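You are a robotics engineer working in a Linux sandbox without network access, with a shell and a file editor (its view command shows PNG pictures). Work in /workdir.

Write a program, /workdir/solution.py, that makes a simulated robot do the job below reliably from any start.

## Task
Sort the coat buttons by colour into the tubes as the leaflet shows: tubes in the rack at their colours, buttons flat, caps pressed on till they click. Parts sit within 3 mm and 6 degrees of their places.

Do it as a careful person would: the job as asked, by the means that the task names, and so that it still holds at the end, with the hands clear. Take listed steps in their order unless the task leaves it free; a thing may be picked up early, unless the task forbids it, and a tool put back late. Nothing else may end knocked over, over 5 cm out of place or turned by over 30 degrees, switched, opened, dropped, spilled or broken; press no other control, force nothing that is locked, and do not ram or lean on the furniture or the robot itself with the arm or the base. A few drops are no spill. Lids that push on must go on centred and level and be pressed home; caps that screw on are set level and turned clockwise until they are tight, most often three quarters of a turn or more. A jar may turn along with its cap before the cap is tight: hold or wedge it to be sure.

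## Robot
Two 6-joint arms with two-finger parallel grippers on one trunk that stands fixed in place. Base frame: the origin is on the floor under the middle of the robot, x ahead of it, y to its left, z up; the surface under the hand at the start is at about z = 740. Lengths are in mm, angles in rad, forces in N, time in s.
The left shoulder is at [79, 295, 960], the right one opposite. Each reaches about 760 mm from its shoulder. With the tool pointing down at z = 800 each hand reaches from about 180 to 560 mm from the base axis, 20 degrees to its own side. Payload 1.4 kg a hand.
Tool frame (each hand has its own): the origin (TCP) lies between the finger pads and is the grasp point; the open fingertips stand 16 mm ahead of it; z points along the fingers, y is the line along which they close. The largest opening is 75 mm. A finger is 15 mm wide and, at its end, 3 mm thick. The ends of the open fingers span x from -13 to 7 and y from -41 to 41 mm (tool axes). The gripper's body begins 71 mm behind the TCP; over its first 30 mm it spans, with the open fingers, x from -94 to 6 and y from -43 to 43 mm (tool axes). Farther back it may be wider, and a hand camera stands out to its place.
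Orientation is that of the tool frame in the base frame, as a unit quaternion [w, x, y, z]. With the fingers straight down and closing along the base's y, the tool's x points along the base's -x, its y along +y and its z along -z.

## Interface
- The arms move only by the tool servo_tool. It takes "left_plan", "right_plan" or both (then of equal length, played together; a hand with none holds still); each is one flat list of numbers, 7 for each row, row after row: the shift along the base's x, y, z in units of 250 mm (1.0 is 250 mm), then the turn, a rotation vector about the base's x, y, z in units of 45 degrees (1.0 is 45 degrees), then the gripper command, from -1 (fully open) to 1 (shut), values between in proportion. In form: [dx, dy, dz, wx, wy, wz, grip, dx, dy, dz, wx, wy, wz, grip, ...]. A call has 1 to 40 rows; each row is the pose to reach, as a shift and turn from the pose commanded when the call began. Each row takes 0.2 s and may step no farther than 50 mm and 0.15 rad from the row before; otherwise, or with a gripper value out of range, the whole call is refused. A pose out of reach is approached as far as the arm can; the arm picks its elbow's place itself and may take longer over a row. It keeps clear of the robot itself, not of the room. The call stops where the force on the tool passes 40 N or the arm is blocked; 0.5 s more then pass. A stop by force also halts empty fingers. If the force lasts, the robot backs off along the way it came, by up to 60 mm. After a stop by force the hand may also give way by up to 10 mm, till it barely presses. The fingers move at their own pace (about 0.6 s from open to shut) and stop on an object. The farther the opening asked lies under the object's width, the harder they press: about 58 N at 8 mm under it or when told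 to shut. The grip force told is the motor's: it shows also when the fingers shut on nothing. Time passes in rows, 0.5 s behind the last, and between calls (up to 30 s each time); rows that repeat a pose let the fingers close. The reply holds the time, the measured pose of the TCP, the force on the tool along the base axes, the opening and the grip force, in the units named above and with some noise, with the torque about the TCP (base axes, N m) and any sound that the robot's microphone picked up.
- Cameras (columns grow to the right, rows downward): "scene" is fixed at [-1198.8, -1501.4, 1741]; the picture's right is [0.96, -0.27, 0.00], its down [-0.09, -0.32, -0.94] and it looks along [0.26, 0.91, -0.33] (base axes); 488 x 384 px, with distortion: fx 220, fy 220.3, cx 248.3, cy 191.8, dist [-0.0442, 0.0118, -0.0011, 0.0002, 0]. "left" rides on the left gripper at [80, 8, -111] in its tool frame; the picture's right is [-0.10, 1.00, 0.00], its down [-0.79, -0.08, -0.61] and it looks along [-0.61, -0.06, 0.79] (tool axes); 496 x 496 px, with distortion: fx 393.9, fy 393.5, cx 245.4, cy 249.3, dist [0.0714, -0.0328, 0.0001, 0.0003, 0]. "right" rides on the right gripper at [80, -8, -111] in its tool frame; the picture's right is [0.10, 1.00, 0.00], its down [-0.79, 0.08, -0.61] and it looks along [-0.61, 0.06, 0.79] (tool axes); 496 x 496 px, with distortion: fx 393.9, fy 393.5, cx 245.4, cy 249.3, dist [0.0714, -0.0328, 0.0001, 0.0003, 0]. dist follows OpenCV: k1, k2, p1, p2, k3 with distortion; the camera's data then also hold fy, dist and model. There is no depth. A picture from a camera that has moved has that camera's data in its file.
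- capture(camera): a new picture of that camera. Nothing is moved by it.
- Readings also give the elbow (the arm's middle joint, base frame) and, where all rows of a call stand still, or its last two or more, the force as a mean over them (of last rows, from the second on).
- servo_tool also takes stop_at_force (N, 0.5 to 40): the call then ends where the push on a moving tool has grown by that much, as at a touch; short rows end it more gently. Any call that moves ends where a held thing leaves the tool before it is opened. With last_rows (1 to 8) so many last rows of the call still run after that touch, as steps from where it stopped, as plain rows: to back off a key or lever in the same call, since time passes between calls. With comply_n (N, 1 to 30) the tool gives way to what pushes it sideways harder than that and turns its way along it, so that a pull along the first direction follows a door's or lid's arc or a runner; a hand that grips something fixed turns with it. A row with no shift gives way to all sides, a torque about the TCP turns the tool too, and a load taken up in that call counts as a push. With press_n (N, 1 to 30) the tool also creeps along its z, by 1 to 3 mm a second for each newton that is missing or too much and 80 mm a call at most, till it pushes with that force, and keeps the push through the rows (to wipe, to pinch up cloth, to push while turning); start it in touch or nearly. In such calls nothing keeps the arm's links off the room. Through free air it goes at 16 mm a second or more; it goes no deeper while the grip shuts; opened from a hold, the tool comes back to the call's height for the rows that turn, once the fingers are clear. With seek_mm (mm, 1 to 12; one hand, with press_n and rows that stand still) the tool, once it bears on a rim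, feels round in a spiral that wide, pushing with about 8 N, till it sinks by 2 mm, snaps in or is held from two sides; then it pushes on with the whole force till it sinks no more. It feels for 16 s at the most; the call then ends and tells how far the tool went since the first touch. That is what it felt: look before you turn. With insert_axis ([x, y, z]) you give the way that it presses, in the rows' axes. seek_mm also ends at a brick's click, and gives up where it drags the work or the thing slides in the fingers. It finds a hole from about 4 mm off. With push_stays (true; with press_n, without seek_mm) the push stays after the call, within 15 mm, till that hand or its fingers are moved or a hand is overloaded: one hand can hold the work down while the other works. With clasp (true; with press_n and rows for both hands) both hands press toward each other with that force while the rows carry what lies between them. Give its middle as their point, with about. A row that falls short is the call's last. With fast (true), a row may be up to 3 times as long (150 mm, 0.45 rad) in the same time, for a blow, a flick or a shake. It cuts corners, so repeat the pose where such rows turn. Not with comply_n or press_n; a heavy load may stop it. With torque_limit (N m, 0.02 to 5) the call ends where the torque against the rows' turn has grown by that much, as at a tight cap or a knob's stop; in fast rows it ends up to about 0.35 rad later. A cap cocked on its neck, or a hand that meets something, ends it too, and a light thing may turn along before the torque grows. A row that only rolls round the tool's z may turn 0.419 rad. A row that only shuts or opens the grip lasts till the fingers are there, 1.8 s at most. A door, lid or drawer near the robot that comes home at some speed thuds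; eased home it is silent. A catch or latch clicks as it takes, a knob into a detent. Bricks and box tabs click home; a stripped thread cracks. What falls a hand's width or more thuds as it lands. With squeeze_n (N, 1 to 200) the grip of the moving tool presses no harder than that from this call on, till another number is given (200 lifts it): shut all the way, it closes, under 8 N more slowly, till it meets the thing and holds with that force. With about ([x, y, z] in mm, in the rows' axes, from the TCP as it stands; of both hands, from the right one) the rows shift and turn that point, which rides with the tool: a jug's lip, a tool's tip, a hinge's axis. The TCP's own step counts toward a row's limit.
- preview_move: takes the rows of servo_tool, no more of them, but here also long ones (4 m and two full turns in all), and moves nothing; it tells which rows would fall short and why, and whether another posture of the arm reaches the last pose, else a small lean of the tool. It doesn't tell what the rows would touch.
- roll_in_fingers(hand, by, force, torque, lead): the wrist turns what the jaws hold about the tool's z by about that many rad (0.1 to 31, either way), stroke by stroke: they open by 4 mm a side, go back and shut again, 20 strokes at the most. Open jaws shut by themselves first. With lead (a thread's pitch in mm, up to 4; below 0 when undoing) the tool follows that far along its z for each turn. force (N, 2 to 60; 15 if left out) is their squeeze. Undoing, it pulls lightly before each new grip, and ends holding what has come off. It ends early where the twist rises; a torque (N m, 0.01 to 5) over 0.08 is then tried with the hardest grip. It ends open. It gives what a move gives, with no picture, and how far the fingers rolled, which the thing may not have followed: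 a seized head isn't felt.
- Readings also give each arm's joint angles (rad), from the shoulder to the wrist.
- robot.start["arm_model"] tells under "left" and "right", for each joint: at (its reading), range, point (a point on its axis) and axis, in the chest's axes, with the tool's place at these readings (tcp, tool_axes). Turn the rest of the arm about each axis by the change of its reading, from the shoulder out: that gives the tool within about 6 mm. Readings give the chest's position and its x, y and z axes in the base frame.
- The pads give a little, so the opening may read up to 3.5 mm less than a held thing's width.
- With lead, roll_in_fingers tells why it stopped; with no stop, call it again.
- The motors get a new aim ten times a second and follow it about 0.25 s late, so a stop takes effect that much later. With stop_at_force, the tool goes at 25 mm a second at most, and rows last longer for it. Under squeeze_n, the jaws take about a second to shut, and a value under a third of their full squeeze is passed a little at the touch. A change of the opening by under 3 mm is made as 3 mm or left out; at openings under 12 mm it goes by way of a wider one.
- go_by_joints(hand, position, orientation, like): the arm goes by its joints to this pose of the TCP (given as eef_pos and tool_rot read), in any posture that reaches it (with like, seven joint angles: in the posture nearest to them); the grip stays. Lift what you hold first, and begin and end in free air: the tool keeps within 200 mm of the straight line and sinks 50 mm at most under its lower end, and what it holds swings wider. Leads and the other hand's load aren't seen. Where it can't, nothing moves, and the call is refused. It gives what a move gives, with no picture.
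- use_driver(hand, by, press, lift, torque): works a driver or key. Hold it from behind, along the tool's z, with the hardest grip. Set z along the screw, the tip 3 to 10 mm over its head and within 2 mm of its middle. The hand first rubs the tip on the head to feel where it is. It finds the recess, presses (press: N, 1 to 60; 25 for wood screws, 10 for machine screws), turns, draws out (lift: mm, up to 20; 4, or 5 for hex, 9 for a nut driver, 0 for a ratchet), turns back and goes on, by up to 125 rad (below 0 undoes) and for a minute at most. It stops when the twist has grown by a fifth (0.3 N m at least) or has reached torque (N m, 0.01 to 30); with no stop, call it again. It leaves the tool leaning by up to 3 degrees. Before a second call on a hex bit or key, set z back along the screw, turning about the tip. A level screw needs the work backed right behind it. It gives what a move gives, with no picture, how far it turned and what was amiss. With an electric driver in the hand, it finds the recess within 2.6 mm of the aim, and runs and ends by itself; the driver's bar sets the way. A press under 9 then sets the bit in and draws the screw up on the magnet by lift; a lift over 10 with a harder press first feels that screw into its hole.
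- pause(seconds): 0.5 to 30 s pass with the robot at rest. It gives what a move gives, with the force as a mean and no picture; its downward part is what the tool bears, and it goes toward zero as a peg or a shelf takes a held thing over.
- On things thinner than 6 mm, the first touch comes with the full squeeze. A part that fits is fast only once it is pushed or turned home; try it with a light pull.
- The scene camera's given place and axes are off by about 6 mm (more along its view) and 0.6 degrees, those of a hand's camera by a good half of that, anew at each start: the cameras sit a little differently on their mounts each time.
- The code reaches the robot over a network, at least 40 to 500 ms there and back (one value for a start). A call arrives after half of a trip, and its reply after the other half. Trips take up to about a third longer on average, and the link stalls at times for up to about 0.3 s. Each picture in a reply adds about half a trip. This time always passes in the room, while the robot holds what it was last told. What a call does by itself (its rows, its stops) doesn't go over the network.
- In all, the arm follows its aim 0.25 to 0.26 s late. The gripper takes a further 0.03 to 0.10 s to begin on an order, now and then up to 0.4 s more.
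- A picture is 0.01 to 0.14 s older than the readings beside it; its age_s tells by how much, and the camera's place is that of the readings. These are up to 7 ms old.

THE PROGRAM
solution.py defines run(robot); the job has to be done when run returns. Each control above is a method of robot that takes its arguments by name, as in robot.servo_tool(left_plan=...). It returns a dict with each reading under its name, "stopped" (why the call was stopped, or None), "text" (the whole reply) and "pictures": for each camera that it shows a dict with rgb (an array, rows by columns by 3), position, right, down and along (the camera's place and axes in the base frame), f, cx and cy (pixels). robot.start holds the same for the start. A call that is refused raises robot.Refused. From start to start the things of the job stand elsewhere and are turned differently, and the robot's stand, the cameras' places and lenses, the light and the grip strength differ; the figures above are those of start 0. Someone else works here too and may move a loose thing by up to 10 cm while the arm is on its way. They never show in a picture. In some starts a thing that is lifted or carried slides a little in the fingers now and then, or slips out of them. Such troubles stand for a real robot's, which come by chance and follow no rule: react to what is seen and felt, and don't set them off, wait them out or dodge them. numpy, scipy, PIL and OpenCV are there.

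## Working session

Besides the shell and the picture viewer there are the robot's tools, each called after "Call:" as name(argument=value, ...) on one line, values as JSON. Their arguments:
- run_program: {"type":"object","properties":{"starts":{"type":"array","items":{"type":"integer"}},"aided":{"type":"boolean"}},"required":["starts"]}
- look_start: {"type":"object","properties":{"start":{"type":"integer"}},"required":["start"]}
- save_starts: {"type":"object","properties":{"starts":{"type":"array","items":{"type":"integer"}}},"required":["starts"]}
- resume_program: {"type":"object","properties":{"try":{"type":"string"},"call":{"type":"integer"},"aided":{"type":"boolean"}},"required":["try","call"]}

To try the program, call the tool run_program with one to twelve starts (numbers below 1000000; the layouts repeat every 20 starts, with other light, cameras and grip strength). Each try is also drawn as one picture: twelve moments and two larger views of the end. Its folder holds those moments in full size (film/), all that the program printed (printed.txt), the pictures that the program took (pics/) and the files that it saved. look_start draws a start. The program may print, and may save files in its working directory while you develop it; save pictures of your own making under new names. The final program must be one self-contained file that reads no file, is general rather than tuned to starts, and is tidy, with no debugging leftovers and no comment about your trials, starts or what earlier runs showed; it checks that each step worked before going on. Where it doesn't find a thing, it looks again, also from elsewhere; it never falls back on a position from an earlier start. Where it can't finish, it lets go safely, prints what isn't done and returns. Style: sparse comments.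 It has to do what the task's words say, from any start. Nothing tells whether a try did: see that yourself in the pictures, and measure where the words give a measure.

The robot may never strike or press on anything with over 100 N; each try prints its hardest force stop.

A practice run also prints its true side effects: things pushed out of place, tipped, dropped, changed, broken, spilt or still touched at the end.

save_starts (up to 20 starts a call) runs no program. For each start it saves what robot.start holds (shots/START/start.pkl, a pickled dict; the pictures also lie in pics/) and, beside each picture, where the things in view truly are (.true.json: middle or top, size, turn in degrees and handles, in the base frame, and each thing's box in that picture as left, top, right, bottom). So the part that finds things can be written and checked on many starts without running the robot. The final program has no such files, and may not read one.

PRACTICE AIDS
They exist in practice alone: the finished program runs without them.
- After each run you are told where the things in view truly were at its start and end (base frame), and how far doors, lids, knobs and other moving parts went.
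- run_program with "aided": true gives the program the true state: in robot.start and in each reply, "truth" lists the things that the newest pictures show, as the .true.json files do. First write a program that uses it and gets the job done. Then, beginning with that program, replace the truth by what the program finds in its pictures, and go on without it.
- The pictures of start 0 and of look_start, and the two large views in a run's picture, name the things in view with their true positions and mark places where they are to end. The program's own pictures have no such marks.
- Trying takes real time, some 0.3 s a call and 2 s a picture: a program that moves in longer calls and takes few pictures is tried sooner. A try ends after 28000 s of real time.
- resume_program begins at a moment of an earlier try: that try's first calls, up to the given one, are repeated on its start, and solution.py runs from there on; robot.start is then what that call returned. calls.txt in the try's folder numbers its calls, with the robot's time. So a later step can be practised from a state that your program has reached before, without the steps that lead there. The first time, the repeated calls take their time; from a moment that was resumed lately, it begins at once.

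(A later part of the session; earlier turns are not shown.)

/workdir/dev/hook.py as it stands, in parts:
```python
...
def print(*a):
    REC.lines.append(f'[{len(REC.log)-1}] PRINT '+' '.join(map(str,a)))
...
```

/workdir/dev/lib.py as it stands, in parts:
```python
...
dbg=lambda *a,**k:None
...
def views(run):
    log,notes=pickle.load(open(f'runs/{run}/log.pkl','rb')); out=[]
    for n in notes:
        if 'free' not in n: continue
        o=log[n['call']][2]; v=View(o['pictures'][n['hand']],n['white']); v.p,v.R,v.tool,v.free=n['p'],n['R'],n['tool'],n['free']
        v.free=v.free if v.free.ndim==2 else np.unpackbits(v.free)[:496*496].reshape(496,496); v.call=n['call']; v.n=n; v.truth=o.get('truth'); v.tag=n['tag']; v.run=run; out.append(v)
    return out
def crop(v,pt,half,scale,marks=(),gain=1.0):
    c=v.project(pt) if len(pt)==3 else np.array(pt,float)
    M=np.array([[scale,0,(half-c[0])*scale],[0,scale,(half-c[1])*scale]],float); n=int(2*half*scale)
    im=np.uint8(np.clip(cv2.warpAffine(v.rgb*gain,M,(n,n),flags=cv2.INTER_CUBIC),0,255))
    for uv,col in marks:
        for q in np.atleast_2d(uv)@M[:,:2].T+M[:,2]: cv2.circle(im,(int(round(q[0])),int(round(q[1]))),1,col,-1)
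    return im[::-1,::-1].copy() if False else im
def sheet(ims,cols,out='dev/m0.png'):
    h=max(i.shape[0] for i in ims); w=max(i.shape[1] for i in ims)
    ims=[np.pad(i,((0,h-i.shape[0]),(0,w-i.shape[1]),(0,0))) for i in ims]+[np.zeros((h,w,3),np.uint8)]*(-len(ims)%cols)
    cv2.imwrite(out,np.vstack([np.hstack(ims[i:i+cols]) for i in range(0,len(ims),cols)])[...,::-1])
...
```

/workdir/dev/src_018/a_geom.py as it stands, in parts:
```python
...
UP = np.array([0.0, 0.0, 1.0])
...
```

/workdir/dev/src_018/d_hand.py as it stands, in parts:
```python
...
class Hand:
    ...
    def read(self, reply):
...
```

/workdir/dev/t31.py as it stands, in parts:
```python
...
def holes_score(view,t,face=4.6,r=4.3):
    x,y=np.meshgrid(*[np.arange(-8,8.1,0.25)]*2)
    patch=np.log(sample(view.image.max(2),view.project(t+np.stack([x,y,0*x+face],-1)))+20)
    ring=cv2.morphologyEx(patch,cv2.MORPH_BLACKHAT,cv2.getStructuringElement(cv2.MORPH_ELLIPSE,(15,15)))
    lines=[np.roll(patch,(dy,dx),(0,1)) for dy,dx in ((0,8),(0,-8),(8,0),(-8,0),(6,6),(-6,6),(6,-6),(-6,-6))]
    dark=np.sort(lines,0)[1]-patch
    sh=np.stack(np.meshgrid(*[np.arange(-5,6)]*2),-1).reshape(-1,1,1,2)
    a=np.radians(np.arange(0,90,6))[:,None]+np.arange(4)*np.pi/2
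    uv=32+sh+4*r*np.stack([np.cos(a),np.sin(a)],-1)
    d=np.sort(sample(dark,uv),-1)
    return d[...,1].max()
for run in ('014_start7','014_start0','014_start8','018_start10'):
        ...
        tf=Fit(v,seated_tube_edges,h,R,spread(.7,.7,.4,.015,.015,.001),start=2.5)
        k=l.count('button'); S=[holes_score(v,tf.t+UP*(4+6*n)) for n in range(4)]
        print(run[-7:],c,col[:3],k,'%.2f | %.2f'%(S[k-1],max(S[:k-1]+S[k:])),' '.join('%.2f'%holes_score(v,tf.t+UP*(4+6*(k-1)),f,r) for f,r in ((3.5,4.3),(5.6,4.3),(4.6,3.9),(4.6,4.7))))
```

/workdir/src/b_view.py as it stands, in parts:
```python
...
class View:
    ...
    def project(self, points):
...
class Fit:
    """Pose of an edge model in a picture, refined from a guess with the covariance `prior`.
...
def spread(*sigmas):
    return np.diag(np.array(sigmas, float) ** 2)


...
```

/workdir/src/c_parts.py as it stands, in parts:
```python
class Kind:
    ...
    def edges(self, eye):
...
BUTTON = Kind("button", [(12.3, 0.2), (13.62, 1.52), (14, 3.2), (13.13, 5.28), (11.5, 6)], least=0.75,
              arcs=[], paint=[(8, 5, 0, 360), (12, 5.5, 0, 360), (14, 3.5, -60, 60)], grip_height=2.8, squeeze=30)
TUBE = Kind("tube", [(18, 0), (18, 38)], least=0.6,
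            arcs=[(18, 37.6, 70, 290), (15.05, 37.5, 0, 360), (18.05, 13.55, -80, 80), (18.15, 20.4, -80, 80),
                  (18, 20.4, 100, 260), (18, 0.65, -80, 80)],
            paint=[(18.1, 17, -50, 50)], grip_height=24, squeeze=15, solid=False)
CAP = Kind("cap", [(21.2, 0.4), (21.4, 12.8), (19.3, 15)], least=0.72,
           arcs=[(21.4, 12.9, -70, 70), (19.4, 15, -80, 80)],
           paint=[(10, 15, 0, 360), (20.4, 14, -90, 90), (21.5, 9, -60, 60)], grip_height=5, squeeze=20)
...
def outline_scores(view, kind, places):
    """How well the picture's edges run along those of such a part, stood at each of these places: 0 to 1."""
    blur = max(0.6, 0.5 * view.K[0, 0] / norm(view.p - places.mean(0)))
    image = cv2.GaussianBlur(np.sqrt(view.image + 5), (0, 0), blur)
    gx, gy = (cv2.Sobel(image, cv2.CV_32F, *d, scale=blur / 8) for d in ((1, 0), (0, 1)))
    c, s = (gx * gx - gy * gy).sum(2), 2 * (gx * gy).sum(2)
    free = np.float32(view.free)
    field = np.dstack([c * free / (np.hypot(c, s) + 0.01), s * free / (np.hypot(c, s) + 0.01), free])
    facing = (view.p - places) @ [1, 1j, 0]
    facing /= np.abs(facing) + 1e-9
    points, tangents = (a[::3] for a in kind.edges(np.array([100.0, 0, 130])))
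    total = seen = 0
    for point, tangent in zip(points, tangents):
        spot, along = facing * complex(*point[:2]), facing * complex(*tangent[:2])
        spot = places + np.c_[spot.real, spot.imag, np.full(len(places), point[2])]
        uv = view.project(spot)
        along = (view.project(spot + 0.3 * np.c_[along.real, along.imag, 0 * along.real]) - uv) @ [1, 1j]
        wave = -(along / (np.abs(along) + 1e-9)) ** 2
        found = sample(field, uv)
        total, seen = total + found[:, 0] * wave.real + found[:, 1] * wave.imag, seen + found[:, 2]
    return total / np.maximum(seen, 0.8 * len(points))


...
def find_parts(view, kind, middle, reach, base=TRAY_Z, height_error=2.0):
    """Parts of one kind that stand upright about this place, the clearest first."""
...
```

View /workdir/dev/m0.png

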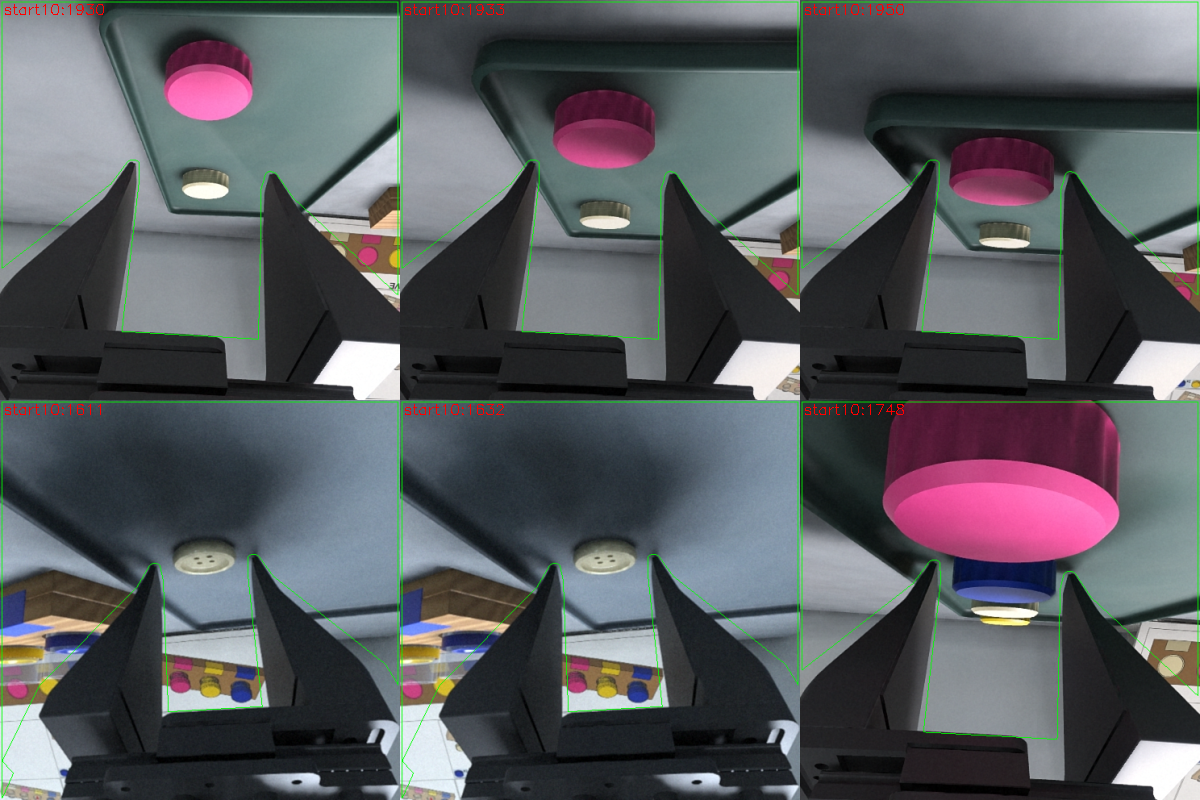

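```bash
cd /workdir && python3 - <<'E'
import re
s=open('src/c_parts.py').read()
s=s.replace("""    facing /= np.abs(facing) + 1e-9
    points, tangents = (a[::3] for a in kind.edges(np.array([100.0, 0, 130])))
""","""    eye = np.array([np.median(np.abs(facing)), 0, view.p[2] - places[0, 2]])
    facing /= np.abs(facing) + 1e-9
    points, tangents = (a[::3] for a in kind.edges(eye))
""")
open('src/c_parts.py','w').write(s)
E
cat > dev/t33.py <<'E'
exec(open('dev/lib.py').read())
import re
for run in sys.argv[1:]:
    V={v.call:v for v in views(run)}; line=''
    for l in open(f'runs/{run}/dbg.txt'):
        m=re.match(r'\[(\d+)\] pick (\w+) (\w+) (\w+) pitch (\d+)',l)
        if m: print(line); kind=dict(button=BUTTON,tube=TUBE,cap=CAP)[m.group(3)]; line=f'{m.group(1)} {m.group(2)[:3]} {m.group(3)[:3]} p{m.group(5)}:'; first=True
        m=re.match(r'\[(\d+)\] +(see|PRINT TROUBLE .* not where)',l)
        if m:
            v=V[int(m.group(1))]; tip=v.tool[0]+v.tool[1]@[3,0,16]
            f=find_parts(v,kind,tip,22,743.,4.)
            if f:
                if first: t0=f[0].t; first=False
                line+=f'  tip {tip[2]-744:.0f} d {f[0].t[0]-t0[0]:.1f} z {f[0].t[2]:.1f} |'
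            else: line+=' none |'
    print(line)
E
python3 dev/t33.py 018_start10 | tail -32
```

```text
45 blu tub p37:  tip 64 d 0.0 z 741.5 |  tip 45 d -0.4 z 741.3 |
174 blu tub p37:  tip 62 d 0.0 z 742.1 |  tip 47 d -0.5 z 742.3 |
331 yel tub p32:  tip 62 d 0.0 z 744.7 |  tip 50 d 0.0 z 744.7 |
405 cre tub p34:  tip 67 d 0.0 z 744.3 |
423 yel tub p34:  tip 65 d 0.0 z 745.0 |  tip 50 d 0.0 z 745.0 |
568 pin tub p32:  tip 48 d 0.0 z 742.2 |  tip 48 d -0.1 z 743.5 |
758 pin tub p32: none |
776 pin tub p32:  tip 66 d 0.0 z 744.0 |  tip 51 d -0.1 z 744.7 |
904 cre tub p30:  tip 69 d 0.0 z 746.3 |  tip 51 d 0.3 z 746.2 |
950 cre tub p34:  tip 64 d 0.0 z 747.0 |
962 cre tub p34:  tip 64 d 0.0 z 746.7 |  tip 51 d -0.0 z 746.9 |
1032 blu but p9:  tip 41 d 0.0 z 743.8 |  tip 17 d -0.3 z 743.5 |  tip -0 d -0.4 z 743.0 |
1089 blu but p9:  tip 49 d 0.0 z 744.1 |  tip 13 d -0.4 z 744.7 |  tip 2 d -0.7 z 744.4 |
1147 blu but p9:  tip 44 d 0.0 z 743.6 |  tip 15 d -0.2 z 743.9 |  tip 1 d -0.1 z 743.9 |
1203 yel but p18:  tip 50 d 0.0 z 745.4 |  tip 18 d -0.4 z 745.1 |  tip 1 d -1.5 z 745.1 |
1259 yel but p18:  tip 45 d 0.0 z 745.9 |  tip 20 d -0.6 z 745.6 |  tip 1 d -0.2 z 744.8 |
1307 yel but p18:  tip 44 d 0.0 z 745.9 |  tip 16 d -1.3 z 746.3 |  tip 1 d 1.9 z 744.9 |
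1355 pin but p28:  tip 45 d 0.0 z 744.6 |  tip 18 d -0.2 z 744.1 |  tip 1 d 3.4 z 743.1 |
1414 pin but p28:  tip 53 d 0.0 z 744.6 |  tip 18 d -0.6 z 744.4 |  tip 0 d -0.2 z 743.3 |
1464 pin but p28:  tip 46 d 0.0 z 744.8 |  tip 18 d -0.1 z 744.2 |  tip 1 d 6.8 z 743.0 |
1527 cre but p37:  tip 46 d 0.0 z 741.9 |  tip 12 d -0.4 z 742.5 |  tip 2 d -2.3 z 742.9 |
1595 cre but p37:  tip 47 d 0.0 z 742.1 |  tip 11 d -0.9 z 742.7 |  tip 0 d -1.3 z 742.6 |
1618 cre but p37:  tip 46 d 0.0 z 742.4 |  tip 17 d -1.4 z 743.0 |  tip -0 d -3.5 z 742.6 |
1639 cre but p37:  tip 43 d 0.0 z 740.8 |  tip 14 d -3.1 z 742.7 |  tip -0 d -7.3 z 742.2 |
1669 cre but p37:  tip 45 d 0.0 z 741.1 |  tip 15 d 0.9 z 741.2 |  tip 0 d -3.8 z 742.7 |
1734 blu cap p44:  tip 63 d 0.0 z 744.9 |  tip 29 d 0.7 z 745.7 |  tip 6 d 31.0 z 743.0 |
1823 yel cap p39:  tip 64 d 0.0 z 744.8 |  tip 24 d 1.7 z 744.7 |  tip 3 d 2.4 z 743.5 |
1927 pin cap p37:  tip 60 d 0.0 z 745.0 | none |  tip 6 d 1.8 z 744.7 |
2013 cre cap p34:  tip 56 d 0.0 z 746.9 | none |  tip 4 d 6.1 z 743.6 |
```

```bash
cd /workdir && cat > dev/t34.py <<'E'
exec(open('dev/lib.py').read())
def dbg(w,**k): print({a:(np.round(b,2) if not isinstance(b,(str,type(None))) else b) for a,b in k.items()})
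V={v.call:v for v in views('018_start10')}
ims=[]
for c in (1930,1933,2019,2020,2021,2022):
    if c not in V: continue
    v=V[c]; tip=v.tool[0]+v.tool[1]@[3,0,16]; print(c,tip)
    for base in (743.,745,747):
        x,y=np.meshgrid(*[tip[i]+np.arange(-22,22,1.) for i in (0,1)]); P=np.stack([x,y,0*x+base],-1).reshape(-1,3); S=outline_scores(v,CAP,P); print(base,S.max().round(2),P[S.argmax()])
    f=Fit(v,CAP.edges,P[S.argmax()],np.eye(3),spread(3,3,4,.005,.005,.001),start=2.5); print(f.t,f.share)
    ims.append(crop(v,f.t,100,2.5,[(v.project(CAP.edges(v.p-f.t)[0]+f.t),(0,255,0))]))
sheet(ims,3)
E
python3 dev/t34.py
```

```text
1930 [ 459.19 -272.85  804.43]
743.0 0.69 [ 467.19 -270.85  743.  ]
745 0.81 [ 465.19 -270.85  745.  ]
747 0.92 [ 462.19 -271.85  747.  ]
[ 460.63 -272.    748.41] 0.6533333333333333
1933 [ 472.22 -270.02  770.36]
743.0 0.59 [ 469.22 -270.02  743.  ]
745 0.62 [ 466.22 -270.02  745.  ]
747 0.84 [ 463.22 -271.02  747.  ]
[ 460.08 -271.76  748.99] 0.5733333333333334
2019 [ 599.16 -248.44  771.49]
743.0 0.59 [ 604.16 -247.44  743.  ]
745 0.78 [ 601.16 -248.44  745.  ]
747 0.87 [ 597.16 -249.44  747.  ]
[ 597.39 -249.47  747.33] 0.7133333333333334
```

View /workdir/dev/m0.png

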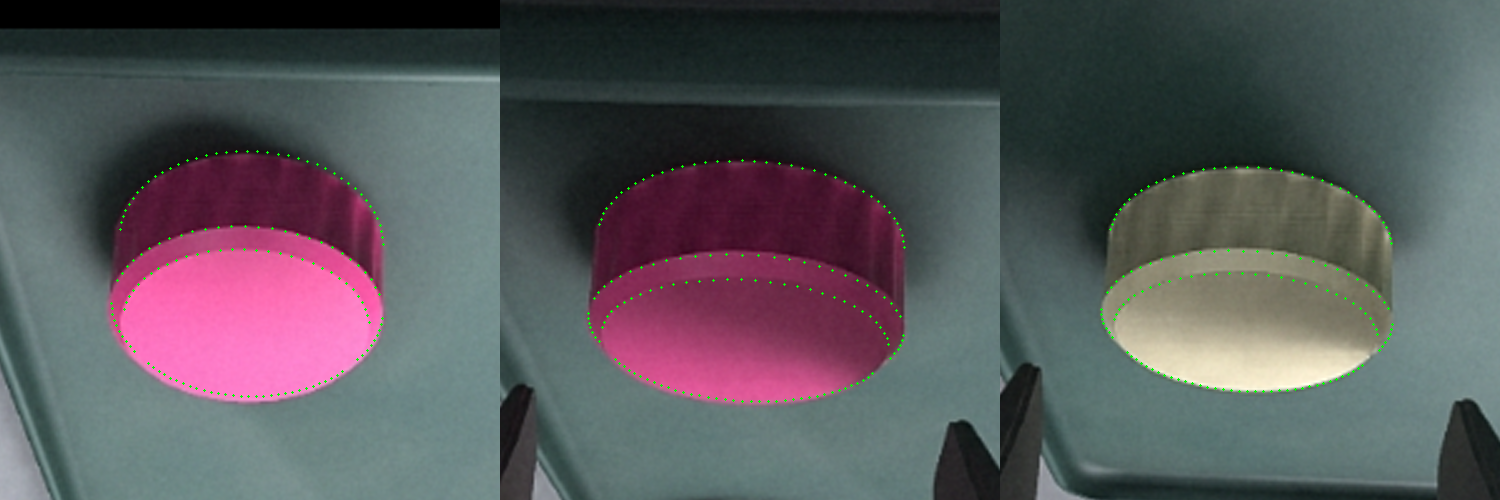

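```bash
cd /workdir && python3 - <<'E'
s=open('dev/t31.py').read()
s=s.replace("r=4.3):","r=3.9):").replace("return d[...,1].max()","return d[...,0].max(),d[...,1].max(),d[...,:2].mean(-1).max()")
s=s[:s.index("        k=l.count")]+"""        k=l.count('button'); S=np.array([holes_score(v,tf.t+UP*(4+6*n)) for n in range(4)])
        out.append(np.r_[S[k-1],np.delete(S,k-1,0).max(0)])
out=np.array(out)[:-2]
for j in range(3): print(np.sort(out[:,j])[:12],np.sort(out[:,3+j])[-10:],(out[:,j]<=out[:,3+j]).sum(),len(out))
"""
s=s.replace("for run in","out=[]\nfor run in")
open('dev/t31b.py','w').write(s)
E
python3 dev/t31b.py
```

```text
[-0.06 -0.03 -0.03 -0.03 -0.02 -0.01 -0.    0.    0.01  0.03  0.07  0.08] [0.02 0.07 0.12 0.12 0.14 0.17 0.35 0.44 0.5  0.65] 5 40
[0.05 0.09 0.13 0.13 0.14 0.16 0.17 0.2  0.2  0.24 0.26 0.31] [0.16 0.18 0.2  0.23 0.32 0.42 0.53 0.56 0.59 0.7 ] 0 40
[-0.03 -0.01  0.03  0.05  0.09  0.09  0.11  0.14  0.14  0.14  0.15  0.17] [0.09 0.12 0.13 0.15 0.2  0.35 0.39 0.47 0.51 0.68] 2 40
```

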